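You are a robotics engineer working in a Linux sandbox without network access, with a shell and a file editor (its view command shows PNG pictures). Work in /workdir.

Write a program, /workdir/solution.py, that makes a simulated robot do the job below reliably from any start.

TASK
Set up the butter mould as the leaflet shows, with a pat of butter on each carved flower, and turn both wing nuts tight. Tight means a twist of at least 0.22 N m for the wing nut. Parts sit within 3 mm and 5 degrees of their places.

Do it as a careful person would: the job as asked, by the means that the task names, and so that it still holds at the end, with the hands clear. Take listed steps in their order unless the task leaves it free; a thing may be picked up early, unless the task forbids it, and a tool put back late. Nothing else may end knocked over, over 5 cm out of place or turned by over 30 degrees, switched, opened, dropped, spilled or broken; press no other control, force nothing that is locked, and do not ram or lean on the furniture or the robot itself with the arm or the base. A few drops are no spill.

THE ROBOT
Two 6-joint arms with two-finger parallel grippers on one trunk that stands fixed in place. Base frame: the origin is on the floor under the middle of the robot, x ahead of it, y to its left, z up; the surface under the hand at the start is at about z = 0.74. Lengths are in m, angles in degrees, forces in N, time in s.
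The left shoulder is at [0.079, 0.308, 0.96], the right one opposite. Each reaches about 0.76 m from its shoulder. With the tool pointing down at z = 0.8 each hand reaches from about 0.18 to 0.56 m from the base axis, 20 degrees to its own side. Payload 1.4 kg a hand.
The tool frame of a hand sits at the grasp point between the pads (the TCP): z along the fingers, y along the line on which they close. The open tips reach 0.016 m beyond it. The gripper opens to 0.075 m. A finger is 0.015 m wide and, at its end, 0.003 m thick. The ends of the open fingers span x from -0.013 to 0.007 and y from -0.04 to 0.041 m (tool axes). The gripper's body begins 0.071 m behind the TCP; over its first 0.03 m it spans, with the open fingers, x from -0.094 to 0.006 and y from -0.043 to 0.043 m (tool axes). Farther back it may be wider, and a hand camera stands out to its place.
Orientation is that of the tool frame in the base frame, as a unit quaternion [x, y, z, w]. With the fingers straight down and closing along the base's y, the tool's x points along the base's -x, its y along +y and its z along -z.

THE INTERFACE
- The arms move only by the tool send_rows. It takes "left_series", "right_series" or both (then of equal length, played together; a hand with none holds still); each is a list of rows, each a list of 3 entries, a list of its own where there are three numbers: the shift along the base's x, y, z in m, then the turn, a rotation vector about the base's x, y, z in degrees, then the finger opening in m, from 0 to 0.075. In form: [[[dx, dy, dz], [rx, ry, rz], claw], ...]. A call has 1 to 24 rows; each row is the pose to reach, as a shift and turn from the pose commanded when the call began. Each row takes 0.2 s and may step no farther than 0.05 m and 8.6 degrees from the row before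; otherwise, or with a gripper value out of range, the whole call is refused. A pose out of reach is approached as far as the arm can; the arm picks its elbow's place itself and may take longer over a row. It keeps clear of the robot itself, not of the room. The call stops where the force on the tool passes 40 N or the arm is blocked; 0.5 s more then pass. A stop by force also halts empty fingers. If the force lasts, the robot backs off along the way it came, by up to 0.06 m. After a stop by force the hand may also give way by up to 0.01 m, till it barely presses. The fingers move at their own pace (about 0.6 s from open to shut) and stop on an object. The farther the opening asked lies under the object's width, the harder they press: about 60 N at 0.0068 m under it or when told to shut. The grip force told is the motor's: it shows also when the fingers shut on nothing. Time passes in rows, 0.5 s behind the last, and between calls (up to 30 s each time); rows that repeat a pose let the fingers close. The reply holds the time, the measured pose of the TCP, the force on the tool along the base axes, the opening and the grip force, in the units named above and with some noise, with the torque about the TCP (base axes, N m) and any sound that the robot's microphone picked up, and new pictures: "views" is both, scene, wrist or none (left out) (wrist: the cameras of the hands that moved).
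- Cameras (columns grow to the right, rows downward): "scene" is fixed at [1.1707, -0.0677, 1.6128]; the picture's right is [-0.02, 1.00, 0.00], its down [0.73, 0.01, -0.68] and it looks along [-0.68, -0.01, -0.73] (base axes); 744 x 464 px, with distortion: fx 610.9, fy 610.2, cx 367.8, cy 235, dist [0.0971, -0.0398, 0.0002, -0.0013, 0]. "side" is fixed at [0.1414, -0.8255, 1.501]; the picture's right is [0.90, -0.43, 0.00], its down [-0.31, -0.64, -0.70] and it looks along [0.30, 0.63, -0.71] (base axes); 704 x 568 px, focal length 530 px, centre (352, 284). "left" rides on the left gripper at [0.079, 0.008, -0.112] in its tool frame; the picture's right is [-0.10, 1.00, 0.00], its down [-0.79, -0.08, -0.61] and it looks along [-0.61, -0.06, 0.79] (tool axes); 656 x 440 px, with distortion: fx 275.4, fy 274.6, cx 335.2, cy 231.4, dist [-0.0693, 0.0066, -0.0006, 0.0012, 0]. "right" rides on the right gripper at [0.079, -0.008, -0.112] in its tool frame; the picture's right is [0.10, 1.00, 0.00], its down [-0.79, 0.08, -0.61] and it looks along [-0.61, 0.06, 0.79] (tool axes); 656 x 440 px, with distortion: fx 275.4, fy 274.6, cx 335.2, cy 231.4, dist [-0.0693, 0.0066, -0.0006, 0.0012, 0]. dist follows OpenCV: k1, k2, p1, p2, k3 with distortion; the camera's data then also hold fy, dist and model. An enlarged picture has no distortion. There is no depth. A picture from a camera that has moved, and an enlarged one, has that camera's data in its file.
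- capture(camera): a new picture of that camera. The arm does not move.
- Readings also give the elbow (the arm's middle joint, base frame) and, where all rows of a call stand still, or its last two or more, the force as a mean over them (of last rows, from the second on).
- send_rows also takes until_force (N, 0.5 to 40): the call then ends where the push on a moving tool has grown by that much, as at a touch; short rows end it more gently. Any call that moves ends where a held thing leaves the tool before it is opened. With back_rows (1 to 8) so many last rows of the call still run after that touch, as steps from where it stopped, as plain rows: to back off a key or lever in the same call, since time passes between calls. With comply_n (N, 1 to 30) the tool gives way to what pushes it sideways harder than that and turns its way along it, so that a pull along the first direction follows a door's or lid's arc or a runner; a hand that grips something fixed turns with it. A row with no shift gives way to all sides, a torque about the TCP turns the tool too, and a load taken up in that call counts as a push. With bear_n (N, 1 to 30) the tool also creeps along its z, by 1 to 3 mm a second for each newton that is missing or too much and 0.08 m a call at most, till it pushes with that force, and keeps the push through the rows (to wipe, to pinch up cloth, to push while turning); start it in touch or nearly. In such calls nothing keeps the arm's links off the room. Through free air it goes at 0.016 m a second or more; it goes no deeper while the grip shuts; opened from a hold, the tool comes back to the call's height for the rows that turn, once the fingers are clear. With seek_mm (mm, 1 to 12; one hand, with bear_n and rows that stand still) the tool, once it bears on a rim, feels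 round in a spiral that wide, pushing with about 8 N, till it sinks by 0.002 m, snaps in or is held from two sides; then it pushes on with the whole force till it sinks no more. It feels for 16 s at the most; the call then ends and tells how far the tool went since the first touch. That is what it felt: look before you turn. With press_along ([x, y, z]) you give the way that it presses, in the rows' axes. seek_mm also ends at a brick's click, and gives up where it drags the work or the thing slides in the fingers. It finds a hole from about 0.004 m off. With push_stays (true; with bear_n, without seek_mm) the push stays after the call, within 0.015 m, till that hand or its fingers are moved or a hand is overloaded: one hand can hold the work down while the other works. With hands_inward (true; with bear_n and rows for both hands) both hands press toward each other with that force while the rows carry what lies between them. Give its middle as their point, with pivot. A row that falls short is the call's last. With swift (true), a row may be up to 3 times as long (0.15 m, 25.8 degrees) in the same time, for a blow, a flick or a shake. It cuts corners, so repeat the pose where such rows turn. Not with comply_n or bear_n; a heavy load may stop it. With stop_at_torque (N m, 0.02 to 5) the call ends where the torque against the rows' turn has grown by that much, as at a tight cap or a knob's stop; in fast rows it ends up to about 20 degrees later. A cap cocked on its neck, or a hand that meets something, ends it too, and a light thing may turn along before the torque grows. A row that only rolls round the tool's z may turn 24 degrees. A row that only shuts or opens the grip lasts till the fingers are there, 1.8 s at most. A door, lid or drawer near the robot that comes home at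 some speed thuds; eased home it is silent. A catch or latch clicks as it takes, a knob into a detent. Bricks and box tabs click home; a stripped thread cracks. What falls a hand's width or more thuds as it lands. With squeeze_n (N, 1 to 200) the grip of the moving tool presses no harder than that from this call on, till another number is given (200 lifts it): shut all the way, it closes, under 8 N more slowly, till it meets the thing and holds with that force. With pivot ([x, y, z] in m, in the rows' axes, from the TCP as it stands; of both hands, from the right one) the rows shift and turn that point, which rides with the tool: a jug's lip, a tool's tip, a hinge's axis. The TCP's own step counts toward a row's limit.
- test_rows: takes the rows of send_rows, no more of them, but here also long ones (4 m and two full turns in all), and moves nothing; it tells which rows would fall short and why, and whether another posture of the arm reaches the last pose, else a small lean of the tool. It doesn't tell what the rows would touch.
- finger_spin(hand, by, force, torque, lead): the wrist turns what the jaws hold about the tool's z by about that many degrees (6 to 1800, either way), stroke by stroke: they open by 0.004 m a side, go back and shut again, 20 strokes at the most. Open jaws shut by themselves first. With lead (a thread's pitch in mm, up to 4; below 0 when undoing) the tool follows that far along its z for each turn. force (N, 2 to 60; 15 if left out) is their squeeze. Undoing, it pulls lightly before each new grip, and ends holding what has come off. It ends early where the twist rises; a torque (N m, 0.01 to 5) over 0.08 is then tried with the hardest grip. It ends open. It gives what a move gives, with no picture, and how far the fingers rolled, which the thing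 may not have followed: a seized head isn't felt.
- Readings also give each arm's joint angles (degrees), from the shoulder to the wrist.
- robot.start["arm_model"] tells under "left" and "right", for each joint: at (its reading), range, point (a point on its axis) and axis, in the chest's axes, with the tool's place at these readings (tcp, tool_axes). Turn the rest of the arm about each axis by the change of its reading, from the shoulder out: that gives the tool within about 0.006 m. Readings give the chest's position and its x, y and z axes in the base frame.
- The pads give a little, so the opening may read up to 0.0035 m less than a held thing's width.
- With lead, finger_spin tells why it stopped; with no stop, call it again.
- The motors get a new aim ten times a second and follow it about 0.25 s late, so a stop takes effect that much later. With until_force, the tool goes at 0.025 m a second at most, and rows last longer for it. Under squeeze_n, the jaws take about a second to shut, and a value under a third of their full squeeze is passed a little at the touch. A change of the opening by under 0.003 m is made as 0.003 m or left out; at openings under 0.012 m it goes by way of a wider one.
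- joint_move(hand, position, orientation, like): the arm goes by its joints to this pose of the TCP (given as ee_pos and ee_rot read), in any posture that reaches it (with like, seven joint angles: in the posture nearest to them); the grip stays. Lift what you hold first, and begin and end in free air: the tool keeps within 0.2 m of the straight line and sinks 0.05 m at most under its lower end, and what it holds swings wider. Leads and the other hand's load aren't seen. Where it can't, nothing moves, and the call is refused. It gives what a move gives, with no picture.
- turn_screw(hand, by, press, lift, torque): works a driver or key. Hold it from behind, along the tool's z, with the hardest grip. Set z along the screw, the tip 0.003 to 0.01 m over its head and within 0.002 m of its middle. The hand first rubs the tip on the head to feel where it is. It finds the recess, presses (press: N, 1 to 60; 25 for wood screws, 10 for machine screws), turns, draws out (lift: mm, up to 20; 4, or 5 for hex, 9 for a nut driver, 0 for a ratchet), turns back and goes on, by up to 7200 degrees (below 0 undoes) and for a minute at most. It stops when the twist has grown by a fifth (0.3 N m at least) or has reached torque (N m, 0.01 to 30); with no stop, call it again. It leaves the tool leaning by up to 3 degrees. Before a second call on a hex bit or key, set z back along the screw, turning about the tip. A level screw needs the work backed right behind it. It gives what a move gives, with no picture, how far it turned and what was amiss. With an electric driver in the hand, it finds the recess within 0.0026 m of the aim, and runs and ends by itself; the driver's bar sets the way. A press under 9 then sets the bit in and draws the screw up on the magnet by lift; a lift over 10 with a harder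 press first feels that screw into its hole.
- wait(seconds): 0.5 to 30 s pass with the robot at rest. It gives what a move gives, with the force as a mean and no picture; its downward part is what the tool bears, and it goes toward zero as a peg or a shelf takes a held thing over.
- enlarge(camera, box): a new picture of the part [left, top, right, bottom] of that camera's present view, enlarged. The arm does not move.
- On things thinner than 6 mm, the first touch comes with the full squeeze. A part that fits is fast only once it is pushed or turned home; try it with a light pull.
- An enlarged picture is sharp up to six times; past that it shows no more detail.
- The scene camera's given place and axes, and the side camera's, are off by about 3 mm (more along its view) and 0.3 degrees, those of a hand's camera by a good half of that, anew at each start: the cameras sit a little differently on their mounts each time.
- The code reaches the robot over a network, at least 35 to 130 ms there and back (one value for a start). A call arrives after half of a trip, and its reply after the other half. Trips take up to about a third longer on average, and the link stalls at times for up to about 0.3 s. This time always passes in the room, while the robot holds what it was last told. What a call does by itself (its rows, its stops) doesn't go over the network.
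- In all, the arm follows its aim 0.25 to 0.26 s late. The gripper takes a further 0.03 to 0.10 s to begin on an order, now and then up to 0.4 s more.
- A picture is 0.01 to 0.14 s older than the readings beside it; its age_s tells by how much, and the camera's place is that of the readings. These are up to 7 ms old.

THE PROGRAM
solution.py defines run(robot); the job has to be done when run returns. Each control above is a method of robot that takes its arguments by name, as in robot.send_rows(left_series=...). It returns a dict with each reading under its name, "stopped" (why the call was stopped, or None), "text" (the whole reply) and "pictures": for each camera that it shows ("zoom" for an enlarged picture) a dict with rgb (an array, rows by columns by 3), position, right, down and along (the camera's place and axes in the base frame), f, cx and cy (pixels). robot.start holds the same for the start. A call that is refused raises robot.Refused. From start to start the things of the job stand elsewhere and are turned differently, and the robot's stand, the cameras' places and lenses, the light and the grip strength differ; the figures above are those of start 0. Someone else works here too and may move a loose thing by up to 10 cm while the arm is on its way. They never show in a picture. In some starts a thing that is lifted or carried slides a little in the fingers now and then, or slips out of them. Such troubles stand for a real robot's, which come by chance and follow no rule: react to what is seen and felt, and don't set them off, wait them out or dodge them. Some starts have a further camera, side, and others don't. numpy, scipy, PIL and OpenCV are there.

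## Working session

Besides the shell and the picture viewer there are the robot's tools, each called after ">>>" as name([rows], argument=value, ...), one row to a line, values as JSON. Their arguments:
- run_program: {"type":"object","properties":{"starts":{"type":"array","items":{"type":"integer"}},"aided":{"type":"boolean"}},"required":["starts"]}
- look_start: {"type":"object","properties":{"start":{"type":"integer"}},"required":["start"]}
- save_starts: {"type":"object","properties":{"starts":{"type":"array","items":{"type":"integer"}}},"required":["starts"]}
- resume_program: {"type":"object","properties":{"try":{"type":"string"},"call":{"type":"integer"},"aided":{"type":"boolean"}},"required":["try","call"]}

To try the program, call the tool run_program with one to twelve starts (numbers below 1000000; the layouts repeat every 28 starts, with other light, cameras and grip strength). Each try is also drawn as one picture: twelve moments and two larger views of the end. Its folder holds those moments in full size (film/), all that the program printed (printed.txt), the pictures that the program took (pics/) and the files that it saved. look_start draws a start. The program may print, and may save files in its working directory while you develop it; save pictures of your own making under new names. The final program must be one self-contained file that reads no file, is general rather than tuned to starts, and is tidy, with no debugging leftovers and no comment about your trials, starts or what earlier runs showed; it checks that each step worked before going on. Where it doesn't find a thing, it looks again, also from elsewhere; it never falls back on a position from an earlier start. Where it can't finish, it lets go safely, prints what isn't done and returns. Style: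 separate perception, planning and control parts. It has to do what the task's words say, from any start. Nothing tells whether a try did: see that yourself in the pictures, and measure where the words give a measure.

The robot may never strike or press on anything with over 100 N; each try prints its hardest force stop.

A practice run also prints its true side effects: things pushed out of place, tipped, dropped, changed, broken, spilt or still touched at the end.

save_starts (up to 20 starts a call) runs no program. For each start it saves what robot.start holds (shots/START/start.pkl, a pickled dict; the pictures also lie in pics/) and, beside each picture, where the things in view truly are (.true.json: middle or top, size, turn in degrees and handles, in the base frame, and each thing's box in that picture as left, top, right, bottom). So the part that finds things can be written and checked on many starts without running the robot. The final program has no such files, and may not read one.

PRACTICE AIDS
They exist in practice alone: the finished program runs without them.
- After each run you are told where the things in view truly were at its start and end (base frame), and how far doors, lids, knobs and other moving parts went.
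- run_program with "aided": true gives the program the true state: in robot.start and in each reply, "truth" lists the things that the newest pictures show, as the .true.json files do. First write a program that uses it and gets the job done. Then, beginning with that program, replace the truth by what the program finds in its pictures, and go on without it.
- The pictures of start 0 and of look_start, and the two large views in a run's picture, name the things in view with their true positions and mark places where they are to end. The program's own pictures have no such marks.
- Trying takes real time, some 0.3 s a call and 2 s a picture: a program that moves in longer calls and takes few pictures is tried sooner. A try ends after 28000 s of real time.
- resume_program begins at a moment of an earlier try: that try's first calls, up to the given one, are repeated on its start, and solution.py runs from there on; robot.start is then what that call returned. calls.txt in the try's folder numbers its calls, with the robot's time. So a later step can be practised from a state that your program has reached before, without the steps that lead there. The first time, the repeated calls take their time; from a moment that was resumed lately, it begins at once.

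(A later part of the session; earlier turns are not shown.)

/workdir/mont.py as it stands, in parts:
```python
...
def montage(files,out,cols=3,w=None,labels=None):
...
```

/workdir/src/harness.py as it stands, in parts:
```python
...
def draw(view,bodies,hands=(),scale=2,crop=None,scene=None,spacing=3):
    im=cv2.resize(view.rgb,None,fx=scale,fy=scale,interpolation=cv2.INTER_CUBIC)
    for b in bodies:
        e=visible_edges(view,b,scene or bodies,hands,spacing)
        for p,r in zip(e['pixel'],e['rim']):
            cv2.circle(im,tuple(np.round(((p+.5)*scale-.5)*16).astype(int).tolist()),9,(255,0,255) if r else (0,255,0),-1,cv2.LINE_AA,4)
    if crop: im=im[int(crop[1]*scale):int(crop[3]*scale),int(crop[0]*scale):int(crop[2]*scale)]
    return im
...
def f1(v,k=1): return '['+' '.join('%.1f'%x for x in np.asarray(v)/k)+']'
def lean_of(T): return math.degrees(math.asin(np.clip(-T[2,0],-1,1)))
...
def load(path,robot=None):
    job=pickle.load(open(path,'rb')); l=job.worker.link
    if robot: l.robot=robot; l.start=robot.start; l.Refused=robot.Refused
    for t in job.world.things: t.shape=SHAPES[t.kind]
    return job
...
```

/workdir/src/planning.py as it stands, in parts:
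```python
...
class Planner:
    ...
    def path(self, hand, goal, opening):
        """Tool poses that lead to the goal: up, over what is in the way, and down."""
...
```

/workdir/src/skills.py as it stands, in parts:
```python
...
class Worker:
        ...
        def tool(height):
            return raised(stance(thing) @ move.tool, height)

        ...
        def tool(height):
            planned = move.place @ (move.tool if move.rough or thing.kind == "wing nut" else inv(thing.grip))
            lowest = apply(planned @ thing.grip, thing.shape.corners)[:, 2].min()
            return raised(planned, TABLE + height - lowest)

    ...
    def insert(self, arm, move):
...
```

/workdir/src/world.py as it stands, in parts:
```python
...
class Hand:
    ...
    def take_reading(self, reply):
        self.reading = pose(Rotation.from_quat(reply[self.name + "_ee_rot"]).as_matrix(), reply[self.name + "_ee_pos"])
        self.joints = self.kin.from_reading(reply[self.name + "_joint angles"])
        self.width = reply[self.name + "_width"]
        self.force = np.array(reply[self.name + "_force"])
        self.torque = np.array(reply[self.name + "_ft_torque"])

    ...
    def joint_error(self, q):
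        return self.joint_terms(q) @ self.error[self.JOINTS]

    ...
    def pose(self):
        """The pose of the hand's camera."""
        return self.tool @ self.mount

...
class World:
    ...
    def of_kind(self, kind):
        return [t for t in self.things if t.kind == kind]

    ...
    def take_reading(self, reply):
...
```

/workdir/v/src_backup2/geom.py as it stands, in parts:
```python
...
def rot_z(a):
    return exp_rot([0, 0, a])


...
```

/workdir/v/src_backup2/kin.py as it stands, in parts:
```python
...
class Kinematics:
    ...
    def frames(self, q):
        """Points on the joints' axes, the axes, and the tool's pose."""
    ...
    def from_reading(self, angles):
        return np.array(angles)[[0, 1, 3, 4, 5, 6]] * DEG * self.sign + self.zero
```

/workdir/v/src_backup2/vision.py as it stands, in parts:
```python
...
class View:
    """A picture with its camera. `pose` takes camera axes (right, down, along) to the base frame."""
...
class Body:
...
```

```bash
cd /workdir; cat src/geom.py; grep -n "nut" -A22 src/shapes.py | sed -n 1,70p; ls runs | tail -15; cat ed.py sumlog.sh t_truth.py
```

```text
import functools
import itertools
import math

import cv2
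import numpy as np
from scipy.spatial.transform import Rotation

# ---------------------------------------------------------------- geometry

UP = np.array([0.0, 0.0, 1.0])
MM = 0.001
DEG = math.pi / 180


def unit(v):
    v = np.asarray(v, float)
    return v / (np.linalg.norm(v, axis=-1, keepdims=True) + 1e-12)


def norm(v):
    return float(np.linalg.norm(v))


def exp_rot(v):
    return cv2.Rodrigues(np.asarray(v, float).reshape(3, 1))[0]


def log_rot(rot):
    return Rotation.from_matrix(rot).as_rotvec()


def rot_x(a):
    return exp_rot([a, 0, 0])


def rot_y(a):
    return exp_rot([0, a, 0])


def rot_z(a):
    return exp_rot([0, 0, a])


def pose(rot=None, pos=(0, 0, 0)):
    m = np.eye(4)
    if rot is not None:
        m[:3, :3] = rot
    m[:3, 3] = pos
    return m


def shift(x, y, z):
    return pose(None, (x, y, z))


def inv(m):
    return pose(m[:3, :3].T, -m[:3, :3].T @ m[:3, 3])


def apply(m, pts):
    return np.asarray(pts, float) @ m[:3, :3].T + m[:3, 3]


def moved(m, by=(0, 0, 0), turn=None):
    """The pose m shifted, and turned about its own origin, in the outer frame's axes."""
    return pose(m[:3, :3] if turn is None else exp_rot(turn) @ m[:3, :3], m[:3, 3] + by)


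def pose_gap(a, b):
    """Shift and turn that take pose a to pose b."""
    return b[:3, 3] - a[:3, 3], log_rot(b[:3, :3] @ a[:3, :3].T)


def yaw_of(m):
    return math.atan2(m[1, 0], m[0, 0])


def wrap(a, period=2 * math.pi):
    return (a + period / 2) % period - period / 2


def dots(path, spacing):
    path = np.array(path, float)
    return np.vstack([np.linspace(a, b, int(norm(b - a) / spacing) + 2)[:-1] for a, b in zip(path, path[1:])] + [path[-1]])


def tool_rot(heading, lean):
    """Fingers closing level, leaning from straight down toward `heading` (away from the camera)."""
    return rot_z(heading) @ rot_y(math.pi - lean)
117:def make_nut():
118:    s = Shape("wing nut", (46, 18, 23))
119-    s.rod(0, 9, 0, 12, ends=(1, 1))
120-    s.prism(circle(0, 4), 0, 12, ribs=False, inward=True)
121-    wing = np.array([(8, 2.4), (16.9, 5.3), (23, 16.4), (19.8, 23), (13.4, 23), (7.9, 12.1)])
122-    for outline in (wing, (wing * [-1, 1])[::-1]):
123-        s.prism(outline, -1.8, 1.8, STANDING, rounding=0.4)
124-        s.solid([(x, y, z) for x, z in outline for y in (-1.8, 1.8)])
125-    return s.done()
126-
127-
128-def make_rack():
129-    s = make_box("board stand", 122, 55, 8, 1)
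130-    for x in range(-100, 101, 50):
131-        for near, far in ((x - 12, x - 6), (x + 6, x + 12)):
132-            s.prism([(near, -20), (far, -20), (far, 20), (near, 20)], 8, 20, rounding=1, ends=(0, 1), weight=0.3)
133-            s.block((near, far), (-20, 20), (8, 20))
134-    return s.done()
135-
136-
137-RACK_SLOTS = [("long side" if x < 0 else "cross board", pose(rot_z(math.pi / 2), (x * MM, 0, 8 * MM))) for x in range(-100, 101, 50)]
138-
139-
140-def make_full_rack():
--
201:    make_board("cross board", 50, 50, (-29, 29), 5.5, 23, False), make_butter(), make_block(), make_bar(), make_nut(),
202-    make_rack(), make_box("slate", 90, 50, 8, 0.5).done(), make_leaflet())}
203-FINGERS = (make_finger(-1), make_finger(1))
204-PALM, MOULD, FULL_RACK = make_palm(), make_mould(), make_full_rack()
205-BEAM = make_box("the robot's beam", 164, 436, 68, 0).done()
038_start18
038_start6
038_start7
038_start9
039_start0
039_start11
039_start17
039_start5
040_start0
041_start0
041_start4
042_start13
042_start16
042_start18
042_start4
def edit(path,*pairs):
    path='/workdir/src/'+path+'.py'; s=open(path).read()
    for a,b in pairs:
        if isinstance(a,tuple):
            i=s.index(a[0]); j=s.index(a[1],i) if a[1] else len(s); s=s[:i]+b+s[j:]
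        else:
            assert s.count(a)==1,(path,a,s.count(a)); s=s.replace(a,b)
    open(path,'w').write(s)
#!/bin/bash
# usage: sumlog.sh 042
for d in runs/$1_*; do echo "== $d $(grep CK $d/log.txt | tail -1)"; awk '/=== move/{m=$0} /TROUBLE|STUCK|CRASH|thud|out of reach|spot|STOP.*force|blocked/{if(m!=""){print m; m=""}; print}' $d/log.txt | cut -c1-${2:-170} | head -${3:-30}; done
import sys,pickle,os,numpy as np
d,name,a,b=sys.argv[1],sys.argv[2],int(sys.argv[3]),int(sys.argv[4]); last=None
for n in range(a,b+1):
    k,kw,r=pickle.load(open(f'runs/{d}/rec/{n:03d}.pkl','rb'))
    tr=[(np.round(np.array(t['centre'])*1000).astype(int).tolist(),t['yaw'],t['tilt']) for t in (r.get('truth') or []) if name in t['name']]
    hs=[h for h in('left','right') if h+'_series' in kw]
    print(n,k[:4],*['%s rows %d %s w%.1f F%s'%(h[0],len(kw[h+'_series']),np.round(np.array(r[h+'_ee_pos'])*1000).astype(int),r[h+'_width']*1000,np.round(r[h+'_force']).astype(int)) for h in hs],tr if r['pictures'] and tr!=last else '')
    if r['pictures']: last=tr
```

```bash
cd /workdir; cut -c1-190 runs/042_start18/log.txt | sed -n 1,140p | grep -v "^CK"
```

```text
[11 66s] === move wing nut left cost 5.3 lean -38 w 46 [386.8 -19.6 749.0] -> [320.0 440.0 741.9] False 
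[14 87s] grasp miss [-0.2 1.1 -0.4] [-0.1 -0.3 -0.3]
[15 89s] width 44.8 46.0
[19 100s] tilt 11.3
[21 103s] === move pressing block right cost 3.5 lean 30 w 20 [397.3 143.1 740.5] -> [360.0 -460.0 740.0] False 
[28 121s] grasp miss [1.4 -1.0 -0.4] [-0.1 -0.1 -0.1]
[29 122s] width 20.4 20.4
[33 134s] tilt 0.22
[35 137s] === move wing nut right cost 8.6 lean 48 w 46 [678.9 -224.2 748.9] -> [320.0 -560.0 749.0] False 
[36 143s] look r wing  0.92/91 | bad: ['leafl']
[37 144s] look r wing  0.98/99 | bad: ['leafl']
[38 146s] look r wing  0.93/95 | bad: ['leafl']
[38 146s] grasp miss [0.8 -1.6 -0.3] [0.4 -0.0 -0.5]
[39 149s] width 44.8 46.0
[40 151s] look r wing  0.79/73 | bad: []
[43 161s] tilt 91.43
[45 164s] === move wing nut right cost 8.6 lean 20 w 20 [319.9 -561.0 748.7] -> [520.0 -460.0 749.0] False rough
[48 173s] grasp miss [1.0 0.5 -0.6] [-0.1 -0.4 -0.2]
[49 179s] width 13.3 20.0
[52 187s] tilt 91.68
[54 190s] look r wing  0.80/67 | bad: []
[54 190s] === move wing nut right cost 8.2 lean 20 w 20 [523.2 -457.1 749.8] -> [520.0 -460.0 749.0] False rough
[57 197s] grasp miss [0.6 -0.2 0.0] [-0.1 -0.2 -0.7]
[58 203s] width 13.3 20.0
[61 209s] tilt 89.81
[63 212s] === move wing nut right cost 8.2 lean 20 w 20 [522.2 -455.6 749.1] -> [520.0 -460.0 749.0] False rough
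[65 216s] look r wing  0.95/75 | bad: ['leafl']
[66 219s] grasp miss [0.1 -0.2 -0.1] [0.0 -0.1 -0.1]
[67 224s] width 14.4 20.0
[70 230s] tilt 93.31
[72 233s] === move wing nut right cost 8.2 lean 20 w 20 [523.3 -455.1 749.7] -> [520.0 -460.0 749.0] False rough
[75 240s] look r wing  0.97/82 | bad: ['leafl']
[75 240s] grasp miss [0.4 0.1 -0.2] [-0.0 -0.3 0.2]
[76 246s] width 13.3 20.0
[79 251s] tilt 90.99
[81 254s] === move wing nut right cost 8.2 lean 20 w 20 [522.9 -453.4 749.3] -> [520.0 -460.0 749.0] False rough
[84 261s] grasp miss [1.6 -1.4 0.2] [-0.3 -0.1 -0.3]
[85 266s] width 12.9 20.0
[88 272s] tilt 92.1
[90 275s] === move wing nut right cost 8.2 lean 20 w 20 [522.8 -455.1 749.4] -> [520.0 -460.0 749.0] False rough
[92 280s] look r wing  0.93/77 | bad: ['leafl']
[93 282s] look r wing  0.96/82 | bad: ['leafl']
[93 282s] grasp miss [0.5 -1.3 -0.1] [-0.3 -0.1 -0.1]
[94 287s] width 15.2 20.0
[95] TROUBLE the part has left the fingers
Trouble: the part has left the fingers
[98 294s] spot wing nut was [523.4 -456.1 749.0] ('q 0.96 share 1.00', '[523.0 -449.4 748.9]', 174, 90) [([0.312, 0.445, 0.751], 39.0, 0), ([0.527, -0.432, 0.749], 174.0, 90)]
[98 294s] === move wing nut right cost 8.2 lean 35 w 20 [523.0 -449.4 748.9] -> [520.0 -460.0 749.0] False rough
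[99 298s] look r wing  0.80/85 | bad: []
[101 302s] grasp miss [-0.5 -0.2 0.3] [-0.2 0.2 -0.1]
[102 305s] width 13.3 20.0
[105 311s] tilt 93.47
[114 331s] width 15.5 16
[116 335s] width 15.5 16
[117 339s] base [368.2 88.6 740.0] 88.6 site [365.0 90.0 740.0] 90.0 0.0
[121 346s] === move carved plate left cost 8.1 lean 54 w 66 [773.1 381.5 739.9] -> [560.0 -40.0 740.0] False rough
[123 357s] look l carve 0.59/115 | bad: ['carve', 'leafl']
[125 360s] look l carve 0.60/87 | bad: ['leafl']
[126 362s] look l carve 0.71/45 | bad: []
[127 364s] look l carve 0.78/98 | bad: []
[130 372s] grasp miss [-25.6 -4.2 -0.7] [0.0 0.0 0.1]
[130] TROUBLE the hand does not get to the carved plate
Trouble: the hand does not get to the carved plate
[132 376s] === move carved plate right cost 0.0 lean 10 w 46 [466.6 -384.0 740.0] -> [370.6 47.6 764.2] True 
  [133] STOP stopped in row 17 (left hand): the arm was blocked; the commanded pose is now the measured one
  [133] > stops so far: 1
  [133] > stopped in row 17 (left hand): the arm was blocked; the commanded pose is now the measured one
[133] TROUBLE stopped in row 17 (left hand): the arm was blocked; the commanded pose is now the measured one
Trouble: stopped in row 17 (left hand): the arm was blocked; the commanded pose is now the measured one
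[133 383s] === move carved plate right cost 0.0 lean 10 w 46 [466.6 -384.0 740.0] -> [370.6 47.6 764.2] True 
  [134] > stops so far: 1
  [135] > stops so far: 1
[135 389s] look r carve 1.00/129 | bad: ['long ']
  [136] > stops so far: 1
  [137] > stops so far: 1
[137 392s] grasp miss [0.2 -0.3 0.0] [-0.0 0.2 -0.1]
  [138] > stops so far: 1
[138 394s] width 45.1 46.0
  [139] > stops so far: 1
  [140] > stops so far: 1
[140 401s] look r carve 0.98/102 base 0.89/313 | bad: ['carve']
  [141] > stops so far: 1
[141 403s] look r carve 0.98/77 base 0.87/326 | bad: ['carve']
[141 403s] align [-0.8 -0.1 13.8] [-0.1 0.1 0.4]
  [143] > stops so far: 1
[143 404s] look r carve 0.98/68 base 0.89/329 | bad: ['carve']
[143 404s] align [-0.1 -0.4 9.1] [-0.2 -0.2 -0.1]
  [144] > stops so far: 1
[144 407s] look r carve 1.00/45 base 0.90/303 | bad: ['carve']
[144 407s] down [0.1 -0.4 -0.1] [-0.0 -0.2 -0.1] entry 5 cmd -2 F [-0.1 1.0 2.6] off [0.0 0.0 0.0] T z24 t0
  [145] > stops so far: 1
[145 409s] look r carve 1.00/45 base 0.91/301 | bad: ['carve']
[145 409s] down [0.1 -0.4 -0.0] [-0.0 -0.2 -0.1] entry 0 cmd 0 F [0.7 2.1 2.3] off [0.0 0.0 0.0] T z24 t0
  [146] > stops so far: 1
  [147] > stops so far: 1
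[147 412s] look r carve 1.00/114 base 0.91/347 | bad: ['carve']
[147 412s] placed [-0.1 -0.4 0.5] [0.1 -0.2 -0.0]
    truth [0.366, 0.053, 0.77] 90.0 0 [0.764, 0.776] est [369.2 48.3 770.7] 89.3
STUCK there is no way to fetch a carved plate
  [148] > stops so far: 1
  [149] > stops so far: 1
  [150] > stops so far: 1
Not done: carved plate, long side, long side, cross board, cross board, cross board, butter pat, butter pat, pressing block, pressing block, press bar, wing nut, wing nut
```

```bash
cd /workdir; python t_truth.py 042_start18 plate 122 134; cat mont.py | head -20; python - <<'E'
import pickle,numpy as np
for n in (122,125,127,128,129,130,131,132,133):
    k,kw,r=pickle.load(open(f'runs/042_start18/rec/{n:03d}.pkl','rb'))
    print(n,k,[ (h,len(kw[h+'_series'])) for h in('left','right') if h+'_series' in kw], r['left_ee_pos'], r['left_joint angles'], r['left_force'], r['left_elbow'])
k,kw,r=pickle.load(open(f'runs/042_start18/rec/133.pkl','rb'))
for row in kw['left_series']: print(np.round(row[0],3),np.round(row[1],1),row[2])
print(r['text'])
E
```

```text
122 send r rows 15 [ 255 -458  980] w44.8 F[ 0 -1  0] 
123 send l rows 22 [740 393 790] w74.7 F[ 0  0 -2] [([764, 393, 746], -94.0, 0), ([469, -377, 746], 41.0, 0)]
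124 send l rows 2 [740 393 790] w74.7 F[ 1  1 -2] 
125 send l rows 9 [739 393 744] w74.7 F[ 3  1 -2] 
126 send l rows 2 [737 393 741] w74.7 F[ 3  1 -2] 
127 send l rows 9 [748 393 762] w74.7 F[2 0 0] 
128 send l rows 12 [743 390 740] w74.7 F[3 0 0] 
129 send l rows 7 [743 391 742] w74.7 F[-2  0  0] 
130 send l rows 7 [744 391 743] w74.7 F[1 0 0] 
131 send l rows 7 [744 391 743] w74.7 F[2 0 0] 
132 send l rows 12 [749 391 797] w74.7 F[-3  0  2] 
133 send l rows 17 [234 444 955] w74.7 F[-1 -2 -3] 
134 send r rows 12 [ 470 -382  814] w62.5 F[0 0 1] 
import sys
from PIL import Image, ImageDraw
def montage(files,out,cols=3,w=None,labels=None):
    ims=[Image.open(f).convert('RGB') if isinstance(f,str) else Image.fromarray(f) for f in files]
    if w: ims=[i.resize((w,int(i.height*w/i.width)),Image.LANCZOS) for i in ims]
    W=max(i.width for i in ims);H=max(i.height for i in ims)
    rows=(len(ims)+cols-1)//cols
    M=Image.new('RGB',(W*cols,H*rows))
    for k,i in enumerate(ims):
        M.paste(i,((k%cols)*W,(k//cols)*H))
        lab=labels[k] if labels else (files[k][-40:] if isinstance(files[k],str) else str(k))
        d=ImageDraw.Draw(M); d.rectangle([(k%cols)*W,(k//cols)*H,(k%cols)*W+6*len(lab)+4,(k//cols)*H+12],fill=(0,0,0)); d.text(((k%cols)*W+2,(k//cols)*H),lab,fill=(255,255,0))
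    M.save(out)
if __name__=='__main__':
    montage(sys.argv[4:],sys.argv[1],int(sys.argv[2]),int(sys.argv[3]) or None)
122 send_rows [('right', 15)] [0.357, 0.2164, 0.8929] [14.9, 10.1, 0.0, 112.8, 45.8, 89.1, 2.3] [0.1, 0.0, 0.5] [0.1239, 0.283, 1.22]
125 send_rows [('left', 9)] [0.7387, 0.393, 0.744] [-10.4, 91.2, 0.0, 17.1, 23.1, 77.3, -7.9] [2.9, 0.6, -2.2] [0.3388, 0.3509, 0.954]
127 send_rows [('left', 9)] [0.7482, 0.3934, 0.7619] [-6.8, 89.4, 0.0, 18.0, 21.6, 94.4, 1.2] [2.5, 0.2, 0.0] [0.3421, 0.3332, 0.9631]
128 send_rows [('left', 12)] [0.7433, 0.3902, 0.7403] [-9.3, 90.9, 0.0, 19.2, 20.1, 80.7, -6.5] [3.1, 0.3, 0.0] [0.34, 0.3461, 0.9561]
129 send_rows [('left', 7)] [0.7431, 0.3911, 0.7423] [-9.6, 90.8, 0.0, 19.0, 20.5, 80.3, -5.7] [-1.9, -0.3, -0.4] [0.3399, 0.347, 0.956]
130 send_rows [('left', 7)] [0.7437, 0.3908, 0.7431] [-9.5, 90.2, 0.0, 20.1, 19.6, 80.3, -5.6] [1.4, 0.4, -0.2] [0.3401, 0.347, 0.9591]
131 send_rows [('left', 7)] [0.7439, 0.3907, 0.743] [-9.5, 90.6, 0.0, 19.3, 20.1, 80.4, -5.6] [1.6, -0.1, 0.2] [0.3399, 0.347, 0.9572]
132 send_rows [('left', 12)] [0.7487, 0.3913, 0.797] [-9.5, 85.9, 0.0, 17.4, 25.4, 80.4, -5.6] [-2.8, -0.1, 1.7] [0.3391, 0.3469, 0.979]
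133 send_rows [('left', 17)] [0.2341, 0.4436, 0.955] [-38.8, 7.3, 0.0, 104.5, 76.5, 88.6, -9.2] [-1.4, -1.8, -2.8] [0.1019, 0.3338, 1.222]
[-0.02   0.024  0.015] [-0.1  4.   2.4] 0.075
[-0.044  0.046  0.03 ] [-0.3  8.   4.8] 0.075
[-0.071  0.065  0.045] [-0.7 12.   7.1] 0.075
[-0.103  0.082  0.061] [-1.2 16.   9.3] 0.075
[-0.137  0.095  0.076] [-1.8 20.  11.5] 0.075
[-0.174  0.106  0.091] [-2.5 24.  13.6] 0.075
[-0.213  0.112  0.106] [-3.4 28.  15.6] 0.075
[-0.248  0.115  0.118] [-4.4 31.4 17.2] 0.075
[-0.285  0.115  0.129] [-5.4 34.9 18.8] 0.075
[-0.322  0.113  0.14 ] [-6.6 38.3 20.4] 0.075
[-0.359  0.107  0.15 ] [-7.8 41.7 21.8] 0.075
[-0.397  0.099  0.16 ] [-9.2 45.1 23.2] 0.075
[-0.434  0.088  0.168] [-10.7  48.4  24.5] 0.075
[-0.47   0.075  0.175] [-12.3  51.8  25.7] 0.075
[-0.506  0.06   0.181] [-14.   55.1  26.8] 0.075
[-0.505  0.06   0.18 ] [-14.2  55.1  26.6] 0.075
[-0.505  0.06   0.18 ] [-14.2  55.1  26.6] 0.075
clock: 382.6
left_ee_pos: [0.2341, 0.4436, 0.955]
left_ee_rot: [-0.256, 0.964, -0.041, -0.06]
left_force: [-1.4, -1.8, -2.8]
left_ft_torque: [0.02, -0.02, 0.01]
left_width: 0.0747
left_grasp_force: 0.1
left_joint angles: [-38.8, 7.3, 0.0, 104.5, 76.5, 88.6, -9.2]
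left_elbow: [0.1019, 0.3338, 1.222]
right_ee_pos: [0.2549, -0.4584, 0.9801]
right_ee_rot: [0.259, 0.966, 0.002, 0.015]
right_force: [0.8, -0.8, 0.3]
right_ft_torque: [-0.01, -0.02, -0.03]
right_width: 0.0448
right_grasp_force: 0.0
right_joint angles: [-38.3, 3.4, 0.0, 100.8, 74.3, 89.0, -8.3]
right_elbow: [0.0878, -0.3219, 1.2241]
left joints allow a turn about the tool's z of: [110.0, -130.0]
chest position: [-0.0, -0.0, 0.96]
chest axes: [[1.0, 0.0, 0.0], [0.0, 1.0, 0.0], [0.0, 0.0, 1.0]]
stops so far: 1
stopped in row 17 (left hand): the arm was blocked; the commanded pose is now the measured one
```

```bash
cd /workdir; cat > t_cmd.py <<'E'
import sys,pickle,numpy as np
from scipy.spatial.transform import Rotation as R
d,h,a,b=sys.argv[1],sys.argv[2],int(sys.argv[3]),int(sys.argv[4])
st=pickle.load(open(f'runs/{d}/start.pkl','rb'))
p=np.array(st[h+'_ee_pos']); r=R.from_quat(st[h+'_ee_rot'])
for n in range(1,b+1):
    k,kw,rep=pickle.load(open(f'runs/{d}/rec/{n:03d}.pkl','rb'))
    if k!='send_rows' or h+'_series' not in kw: continue
    row=kw[h+'_series'][-1]; p=p+row[0]; r=R.from_rotvec(row[1],degrees=True)*r
    m=np.array(rep[h+'_ee_pos']); mr=R.from_quat(rep[h+'_ee_rot'])
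    extra=[l[:150] for l in rep['text'].split('\n') if 'reach' in l or 'stopped' in l or 'short' in l]
    if n>=a: print(n,len(kw[h+'_series']),'cmd',np.round(p*1000).astype(int),'meas-cmd',np.round((m-p)*1000,1),np.round((mr*r.inv()).as_rotvec(degrees=True),1),'elbow',rep[h+'_joint angles'][3],extra)
    if rep['stopped']: p,r=m,mr
E
python t_cmd.py 042_start18 left 110 134; python t_cmd.py 042_start16 left 30 70 | cut -c1-250; python t_cmd.py 042_start16 right 30 70 | cut -c1-250
```

```text
110 7 cmd [509 161 817] meas-cmd [-0.3 -1.2  2.9] [-0.1 -0.1  0. ] elbow 70.5 []
111 2 cmd [508 162 814] meas-cmd [ 0.5 -1.3  4.2] [-0.1 -0.4  0. ] elbow 71.0 []
112 2 cmd [509 163 815] meas-cmd [-0.2 -2.   1.9] [-0.1 -0.3  0.1] elbow 70.9 []
113 2 cmd [509 164 814] meas-cmd [-0.4 -2.2  1.7] [-0.1  0.  -0. ] elbow 70.4 []
114 1 cmd [509 164 814] meas-cmd [ 0.4 -1.   0.3] [-0.1 -0.2  0.1] elbow 70.7 []
117 17 cmd [356 216 816] meas-cmd [ 5.  -1.6 -2.6] [-0.2 -1.2  0.5] elbow 122.9 []
118 2 cmd [356 216 816] meas-cmd [ 0.8 -0.3 -2.7] [ 0.2 -0.1  0.5] elbow 122.9 []
120 7 cmd [357 216 895] meas-cmd [-0.5  0.6 -2.4] [0.1 0.5 0.1] elbow 112.9 []
123 22 cmd [744 393 805] meas-cmd [ -4.6  -0.  -14. ] [-0.3  1.9  0.2] elbow 14.7 []
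124 2 cmd [744 393 805] meas-cmd [ -4.4  -0.1 -14.2] [-0.3  1.8  0.2] elbow 14.8 []
125 9 cmd [744 394 760] meas-cmd [ -5.6  -0.7 -15.8] [-0.1  1.5 -0.2] elbow 17.1 []
126 2 cmd [744 394 760] meas-cmd [ -7.   -1.  -18.8] [-0.1  1.9 -0.2] elbow 17.6 []
127 9 cmd [751 393 768] meas-cmd [-3.1  0.3 -6.1] [-0.2  0.6 -0.1] elbow 18.0 []
128 12 cmd [746 392 745] meas-cmd [-2.3 -1.4 -4.6] [ 0.1  0.3 -0. ] elbow 19.2 []
129 7 cmd [744 392 743] meas-cmd [-1.2 -0.9 -0.8] [ 0.3  0.1 -0. ] elbow 19.0 []
130 7 cmd [744 391 743] meas-cmd [-0.4 -0.4 -0.1] [ 0.2 -0.1  0.2] elbow 20.1 []
131 7 cmd [744 391 743] meas-cmd [-0.2 -0.1  0.1] [ 0.1 -0.1 -0.1] elbow 19.3 []
132 12 cmd [745 391 786] meas-cmd [ 3.5  0.4 11.2] [ 0.2 -1.2 -0.1] elbow 17.4 []
133 17 cmd [241 450 966] meas-cmd [ -6.4  -6.8 -11.1] [-1.6  1.6  0.1] elbow 104.5 ['stopped in row 17 (left hand): the arm was blocked; the commanded pose is now the measured one']
46 16 cmd [505  63 896] meas-cmd [-1.3  0.6  1. ] [-0.1  0.   0.2] elbow 84.2 []
47 2 cmd [505  63 896] meas-cmd [-1.6  0.1  0.7] [ 0.   0.1 -0. ] elbow 84.2 []
49 4 cmd [518  55 899] meas-cmd [ 6.  -6.1  4.7] [-1.1 -1.8  0.2] elbow 78.5 []
51 8 cmd [517  57 821] meas-cmd [ 6.8 -8.  83.5] [-1.6 -2.   0.2] elbow 78.5 ['left hand out of reach, approached as far as the arm can: row 1 (row 1: the arm would meet the other arm; short by 0.009 m and 1.0 degrees)']
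52 8 cmd [510  66 739] meas-cmd [ 14.  -17.  164.9] [-2.9 -4.   0.6] elbow 78.4 ['left hand out of reach, approached as far as the arm can: row 1 (row 1: the arm would meet the other arm; short by 0.012 m and 0.0 degrees)']
53 8 cmd [501  75 654] meas-cmd [ 22.8 -26.7 250.4] [-4.4 -6.4  0.9] elbow 78.4 ['left hand out of reach, approached as far as the arm can: row 1 (row 1: the arm would meet the other arm; short by 0.012 m and 0.0 degrees)']
54 8 cmd [493  85 568] meas-cmd [ 31.2 -36.3 336.7] [-6.  -8.9  1.3] elbow 78.4 ['left hand out of reach, approached as far as the arm can: row 1 (row 1: the arm would meet the other arm; short by 0.012 m and 0.0 degrees)']
55 1 cmd [493  85 568] meas-cmd [ 32.9 -37.1 339.5] [-6.1 -9.3  1.3] elbow 78.4 []
63 23 cmd [348  97 483] meas-cmd [174.2 -43.1 414. ] [-7.9 -9.8 16.6] elbow 79.7 ['left hand out of reach, approached as far as the arm can: row 1 (row 1: the arm would meet the other arm; short by 0.035 m and 1.0 degrees)', 'right hand out of reach,
64 2 cmd [348  97 483] meas-cmd [178.8 -31.8 411.8] [ -6.9 -10.1  17.1] elbow 80.2 []
66 11 cmd [494  99 635] meas-cmd [108.  -53.  301.4] [-6.4 -9.9  8. ] elbow 19.3 ["left hand out of reach, approached as far as the arm can: row 3 (row 3: the arm can't take that pose from this posture; short by 0.015 m and 1.0 degre"]
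67 2 cmd [494  99 635] meas-cmd [107.3 -52.7 301. ] [-6.4 -9.7  7.8] elbow 19.3 []
30 24 cmd [ 592 -378  781] meas-cmd [-1.544e+02  2.403e+02  2.000e-01] [-39.4  66.9 103.2] elbow 107.6 []
31 24 cmd [ 654 -482  764] meas-cmd [-154.4  241.7    3. ] [-37.6  68.  103.2] elbow 122.0 []
32 10 cmd [ 676 -521  759] meas-cmd [-153.4  241.7    3.8] [-37.3  67.5 103.3] elbow 122.1 []
33 2 cmd [ 676 -521  759] meas-cmd [-153.3  241.9    3.8] [-37.1  67.5 103.3] elbow 122.0 []
34 5 cmd [ 677 -519  815] meas-cmd [-1.545e+02  2.404e+02  1.000e-01] [-37.8  67.8 102.7] elbow 121.8 []
35 13 cmd [ 664 -518  816] meas-cmd [-152.2  240.3    3.6] [-54.7  -1.6 116.4] elbow 105.9 []
36 4 cmd [ 663 -518  775] meas-cmd [-151.3  239.5    6.3] [-52.9  -0.3 117.3] elbow 107.5 []
37 5 cmd [ 662 -517  751] meas-cmd [-151.1  239.4    5.3] [-53.6  -0.9 117. ] elbow 108.9 []
38 2 cmd [ 665 -515  758] meas-cmd [-154.3  239.    -0.3] [-54.5  -0.7 116.5] elbow 109.1 []
39 1 cmd [ 665 -515  758] meas-cmd [-154.1  239.     0.5] [-54.8  -1.1 116.2] elbow 109.2 []
40 5 cmd [ 665 -517  789] meas-cmd [-155.8  240.5   -1.2] [-55.3  -0.3 116.2] elbow 109.0 []
41 24 cmd [451 -85 774] meas-cmd [-154.5  240.6    3.9] [-45.2 -28.6 117.2] elbow 98.7 []
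42 1 cmd [451 -85 774] meas-cmd [-154.7  240.5    4. ] [-45.2 -28.6 117.2] elbow 98.7 []
43 4 cmd [455 -81 761] meas-cmd [-153.4  241.     6.3] [-45.3 -31.7 116.3] elbow 98.9 []
44 2 cmd [455 -81 761] meas-cmd [-153.3  241.2    6.3] [-45.4 -31.9 116.3] elbow 99.0 []
45 5 cmd [457 -79 820] meas-cmd [-154.7  239.8   -0.3] [-47.1 -33.2 115.2] elbow 97.5 []
48 13 cmd [ 663 -413  897] meas-cmd [-323.8  540.9  -50.7] [-30.7  15.4 176.5] elbow 91.7 ['right hand out of reach, approached as far as the arm can: row 3 (row 3: the arm would meet the other arm; short by 0.013 m and 2.0 degrees)']
50 20 cmd [ 882 -722  952] meas-cmd [-533.6  843.7 -103. ] [  -1.1  -40.9 -122.7] elbow 91.0 ['right hand out of reach, approached as far as the arm can: row 1 (row 1: the arm would meet the other arm; short by 0.013 m and 1.0 degrees)']
56 24 cmd [ 1084 -1014   979] meas-cmd [-734.1 1135.4 -129. ] [-22.3 -51.1 -65.8] elbow 91.0 ['right hand out of reach, approached as far as the arm can: row 1 (row 1: the arm would meet the other arm; short by 0.017 m and 3.0 degrees)']
57 6 cmd [ 1091 -1025   920] meas-cmd [-741.9 1146.4  -70. ] [-22.9 -51.4 -63.6] elbow 91.0 ['right hand out of reach, approached as far as the arm can: row 1 (row 1: the arm would meet the other arm; short by 0.015 m and 2.0 degrees)']
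58 24 cmd [ 1284 -1265   897] meas-cmd [-934.7 1385.8  -47.3] [-34.9 -50.9 -12.8] elbow 91.0 ['right hand out of reach, approached as far as the arm can: row 1 (row 1: the arm would meet the other arm; short by 0.013 m and 2.0 degrees)']
59 6 cmd [ 1301 -1328   894] meas-cmd [-914.8 1380.9  -34.7] [-44.1 -45.8 -12.9] elbow 98.8 []
60 24 cmd [ 1471 -1562   852] meas-cmd [-1047.1  1588.2     3.1] [-51.5 -34.4  32. ] elbow 92.4 ['right hand out of reach, approached as far as the arm can: row 5 (row 5: the arm would meet the other arm; short by 0.014 m and 2.0 degrees)']
61 20 cmd [ 1604 -1768   819] meas-cmd [-1179.4  1794.6    35.9] [-49.  -24.9  72.5] elbow 92.4 ['right hand out of reach, approached as far as the arm can: row 1 (row 1: the arm would meet the other arm; short by 0.013 m and 2.0 degrees)']
62 1 cmd [ 1604 -1768   819] meas-cmd [-1184.1  1794.1    33.5] [-48.8 -24.   73.1] elbow 92.6 []
63 23 cmd [ 1561 -1974   785] meas-cmd [-1135.   1991.4    63. ] [-41.   -8.9 111.6] elbow 91.6 ['left hand out of reach, approached as far as the arm can: row 1 (row 1: the arm would meet the other arm; short by 0.035 m and 1.0 degrees)', 'right han
65 2 cmd [ 1561 -1974   785] meas-cmd [-1134.7  1990.8    64.2] [-41.1  -8.4 111.4] elbow 91.2 []
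68 6 cmd [ 1611 -1775   816] meas-cmd [-1142.6  1867.8    44.2] [-47.6 -33.7  84.2] elbow 65.3 ['right hand out of reach, approached as far as the arm can: row 3 (row 3: the arm would meet the other arm; short by 0.026 m and 5.0 degrees)']
69 8 cmd [ 1648 -1702   868] meas-cmd [-1179.2  1795.     -7.4] [-46.8 -37.4  68.6] elbow 65.1 ['right hand out of reach, approached as far as the arm can: row 1 (row 1: the arm would meet the other arm; short by 0.044 m and 8.0 degrees)']
70 20 cmd [ 1429 -2259   983] meas-cmd [-960.6 2350.  -122.1] [-38.4 -16.3 171.1] elbow 64.8 ['right hand out of reach, approached as far as the arm can: row 1 (row 1: the arm would meet the other arm; short by 0.034 m and 4.0 degrees)']
```

```bash
cd /workdir; R=runs/042_start18/ov; python mont.py /tmp/a.png 2 800 $R/123.jpg $R/124.jpg $R/126.jpg $R/127.jpg 2>&1 || ls $R | head -80
```

```text
(no output)
```

View /tmp/a.png

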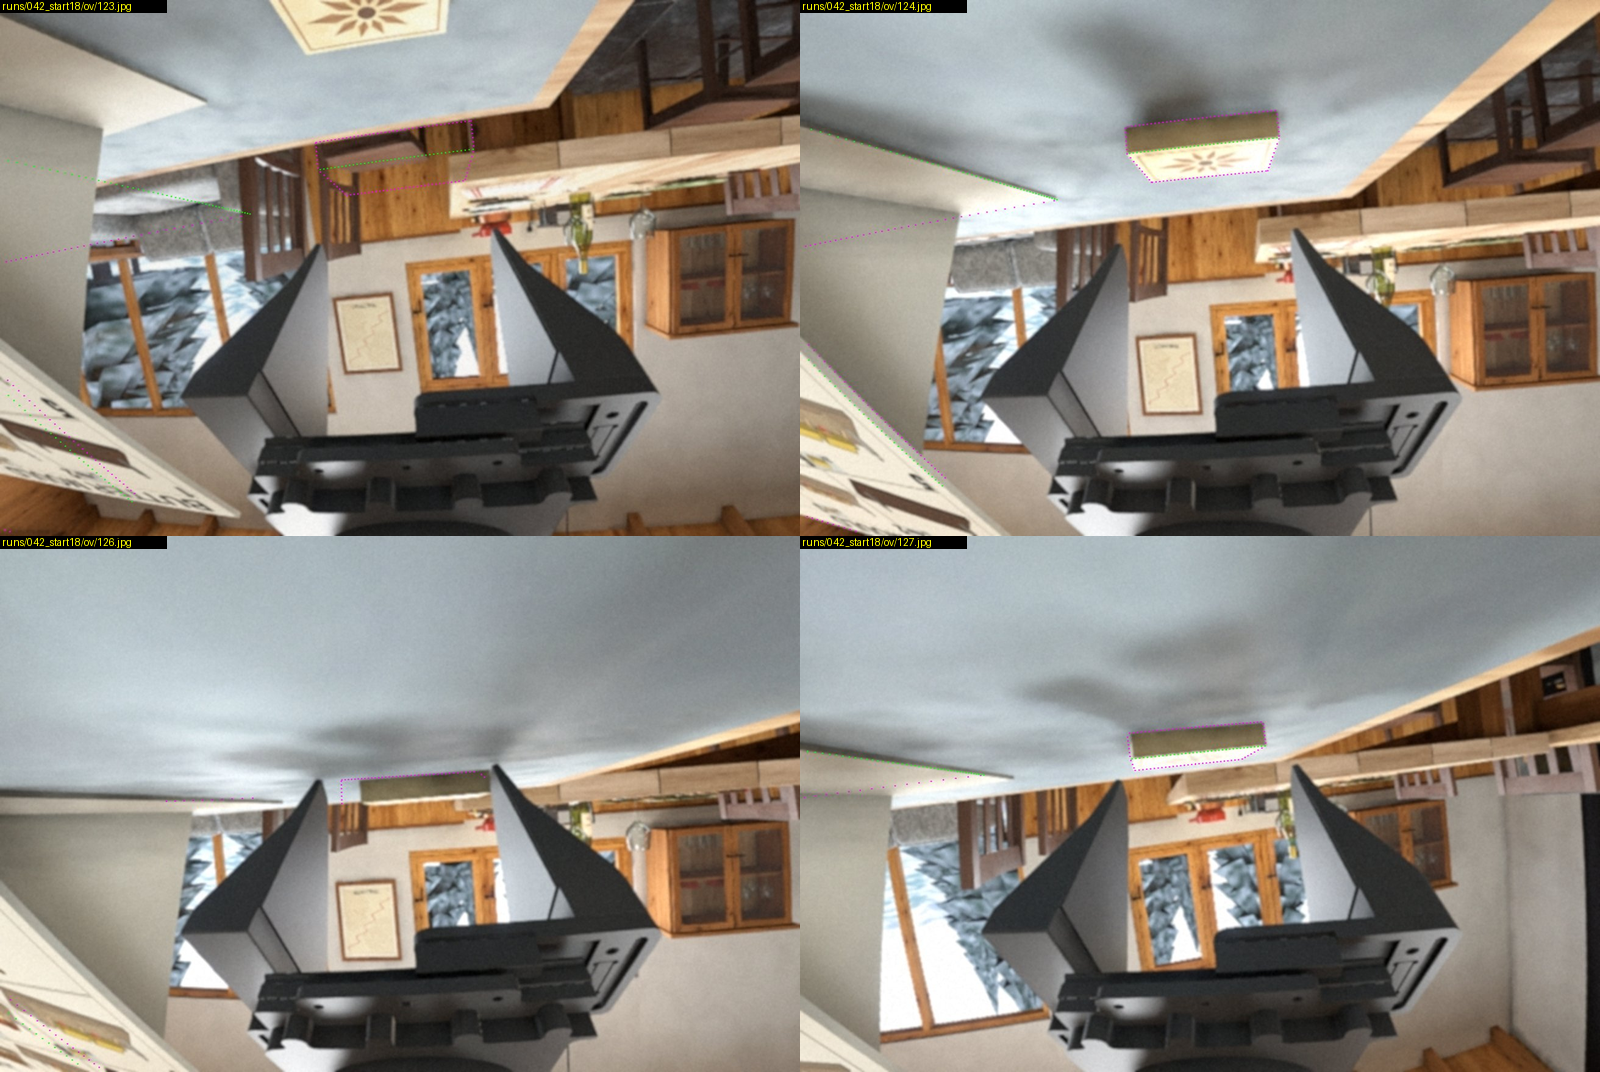

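```bash
cd /workdir; cat replay.py; ls runs/042_start18/ck | tr '\n' ' '; python - <<'E'
import sys; sys.path.insert(0,'/workdir/src')
from harness import *
for n in (121,130):
    job=load('runs/042_start18/ck/%03d.pkl'%n); h=job.world.hands['left']
    print(n,'reading',f1(h.reading[:3,3],MM),lean_of(h.reading),'true',f1(h.tool[:3,3],MM),lean_of(h.tool),'q',f1(h.joints,DEG),'err',f1(h.joint_error(h.joints),DEG),'tool',f1(h.error[22:25],MM),f1(h.error[25:28],DEG),'slack',f1(h.error[28:31],MM),f1(h.error[31:34],DEG))
    print([f1(t.pose[:3,3],MM) for t in job.world.of_kind('carved plate')])
k=h.kin; print(k.foot,k.offset,k.upper,k.fore,k.neck,k.wrist*1000,k.zero/DEG,k.low/DEG,k.high/DEG)
for n in range(123,133):
    _,kw,r=pickle.load(open('runs/042_start18/rec/%03d.pkl'%n,'rb'))
    q=k.from_reading(r['left_joint angles']); print(n,f1(q,DEG),f1(k.frames(q)[2][:3,3],MM),r['left_ee_pos'],[p.get('age_s') for p in r['pictures'].values()])
E
```

```text
import sys; sys.path.insert(0,'/workdir/src')
import harness
from harness import *
harness.REC=False
class End(Exception): pass
class Rob:
    class Refused(Exception): pass
    start=None
    def __init__(s,d,n,last): s.d,s.n,s.last=d,n,last
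    def __getattr__(s,k):
        def call(**kw):
            s.n+=1
            if s.n>s.last: raise End('end')
            kk,kw0,r=pickle.load(open(f'{s.d}/rec/{s.n:03d}.pkl','rb'))
            if kk!=k: raise End(f'{s.n}: wanted {k}, was {kk}')
            return r
        return call
def patch(job):
    for t in job.world.things:
        for k,v in dict(handled=False,guesses=[]).items(): t.__dict__.setdefault(k,v)
def replay(d,n,last):
    d=os.path.abspath(d); job=load(f'{d}/ck/{n:03d}.pkl',Rob(d,n,last)); patch(job)
    os.makedirs('/tmp/rp',exist_ok=True); os.chdir('/tmp/rp')
    try: job.work()
    except End as e: print('END',e)
    os.chdir('/workdir'); return job
if __name__=='__main__': replay(sys.argv[1],int(sys.argv[2]),int(sys.argv[3]))
011.pkl 021.pkl 035.pkl 045.pkl 054.pkl 063.pkl 072.pkl 081.pkl 090.pkl 095.pkl 098.pkl 107.pkl 121.pkl 130.pkl 133.pkl 147.pkl 121 reading [356.9 216.4 892.7] 11.242073126067364 true [364.0 207.8 897.0] 15.83033173172634 q [-14.9 10.1 99.1 59.5 -0.9 -2.3] err [-1.6 -1.6 1.6 -4.3 1.4 0.4] tool [1.8 -1.0 -1.6] [-0.2 -0.3 0.0] slack [-0.3 -0.9 -0.7] [-0.0 0.1 0.0]
['[773.1 381.5 739.9]', '[466.5 -383.7 740.0]']
130 reading [743.7 390.8 743.1] 50.55539212386728 true [751.4 382.7 756.2] 54.1153192249453 q [9.5 90.2 6.3 33.3 -9.7 5.6] err [-1.3 -1.4 2.1 -4.1 1.5 0.3] tool [1.8 -0.7 -2.1] [-0.2 -0.3 0.0] slack [0.3 1.6 -1.6] [0.1 -0.1 -0.8]
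['[799.9 386.1 740.1]', '[466.6 -384.0 740.0]']
[0.1 0.3 1. ] 0.019980490484470093 0.26400736732144414 0.25219829499820173 0.07395786538095564 [ -44.     0.  -166.3] [  0.    0.  -13.8  13.7 -90.    0. ] [-173.   -88.   -11.8  -74.3  -88.  -118. ] [148.  118.  161.2 101.7  88.  118. ]
123 [10.4 87.3 0.9 43.1 -13.0 8.1] [739.5 392.8 790.4] [0.7397, 0.3927, 0.7905] [0.044]
124 [10.4 87.3 1.0 42.9 -13.1 8.1] [739.8 392.6 790.3] [0.7399, 0.3926, 0.7903] [0.031]
125 [10.4 91.2 3.3 36.8 -12.7 7.9] [739.0 393.5 744.7] [0.7387, 0.393, 0.744] [0.038]
126 [10.4 91.2 3.8 36.8 -12.7 7.9] [737.2 393.1 741.2] [0.7373, 0.3927, 0.741] [0.028]
127 [6.8 89.4 4.2 35.3 4.4 -1.2] [748.1 394.0 761.5] [0.7482, 0.3934, 0.7619] [0.028]
128 [9.3 90.9 5.4 33.8 -9.3 6.5] [743.3 389.7 740.3] [0.7433, 0.3902, 0.7403] []
129 [9.6 90.8 5.2 34.2 -9.7 5.7] [742.7 391.4 742.0] [0.7431, 0.3911, 0.7423] []
130 [9.5 90.2 6.3 33.3 -9.7 5.6] [744.0 390.4 743.6] [0.7437, 0.3908, 0.7431] []
131 [9.5 90.6 5.5 33.8 -9.6 5.6] [743.8 390.6 743.2] [0.7439, 0.3907, 0.743] []
132 [9.5 85.9 3.6 39.1 -9.6 5.6] [748.7 391.4 797.4] [0.7487, 0.3913, 0.797] []
```

```bash
cd /workdir; python - <<'E'
import sys; sys.path.insert(0,'/workdir/src')
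from harness import *
from mont import montage
job=load('runs/042_start18/ck/121.pkl'); w=job.world; h=w.hands['left']
ims=[]
for n in (123,124,125,126,127):
    _,kw,r=pickle.load(open('runs/042_start18/rec/%03d.pkl'%n,'rb'))
    w.take_reading(r); v=View(r['pictures']['left']); v.pose=h.pose
    tr=[t for t in r['truth'] if 'plate' in t['name'] and t['centre'][0]>.7]
    print(n,len(kw['left_series']),r['clock'],tr, f1(h.tool[:3,3],MM), f1(h.pose[:3,3],MM))
    b=[Body(SHAPES['carved plate'],pose(rot_z(-94*DEG),(.764,.393,.74)))]+w.of_kind('leaflet')
    ims.append(draw(v,b,[],scale=1))
montage(ims,'/tmp/a.png',3)
E
```

```text
123 22 356.6 [{'name': 'carved plate', 'centre': [0.764, 0.393, 0.746], 'size': [0.066, 0.046, 0.012], 'yaw': -94.0, 'tilt': 0, 'foot_top_z': [0.74, 0.752]}] [748.0 384.7 796.1] [611.8 404.5 801.6]
124 2 357.8 [{'name': 'carved plate', 'centre': [0.764, 0.393, 0.746], 'size': [0.066, 0.046, 0.012], 'yaw': -94.0, 'tilt': 0, 'foot_top_z': [0.74, 0.752]}] [748.2 384.6 795.9] [612.0 404.4 801.1]
125 9 360.5 [{'name': 'carved plate', 'centre': [0.764, 0.393, 0.746], 'size': [0.066, 0.046, 0.012], 'yaw': -94.0, 'tilt': 0, 'foot_top_z': [0.74, 0.752]}] [746.6 384.9 749.2] [610.3 403.9 755.1]
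126 2 361.7 [{'name': 'carved plate', 'centre': [0.764, 0.393, 0.746], 'size': [0.066, 0.046, 0.012], 'yaw': -94.0, 'tilt': 0, 'foot_top_z': [0.74, 0.752]}] [745.2 384.7 746.1] [608.9 403.6 752.9]
127 9 364.3 [{'name': 'carved plate', 'centre': [0.764, 0.393, 0.746], 'size': [0.066, 0.046, 0.012], 'yaw': -94.0, 'tilt': 0, 'foot_top_z': [0.74, 0.752]}] [755.8 382.6 768.5] [619.2 364.7 770.4]
```

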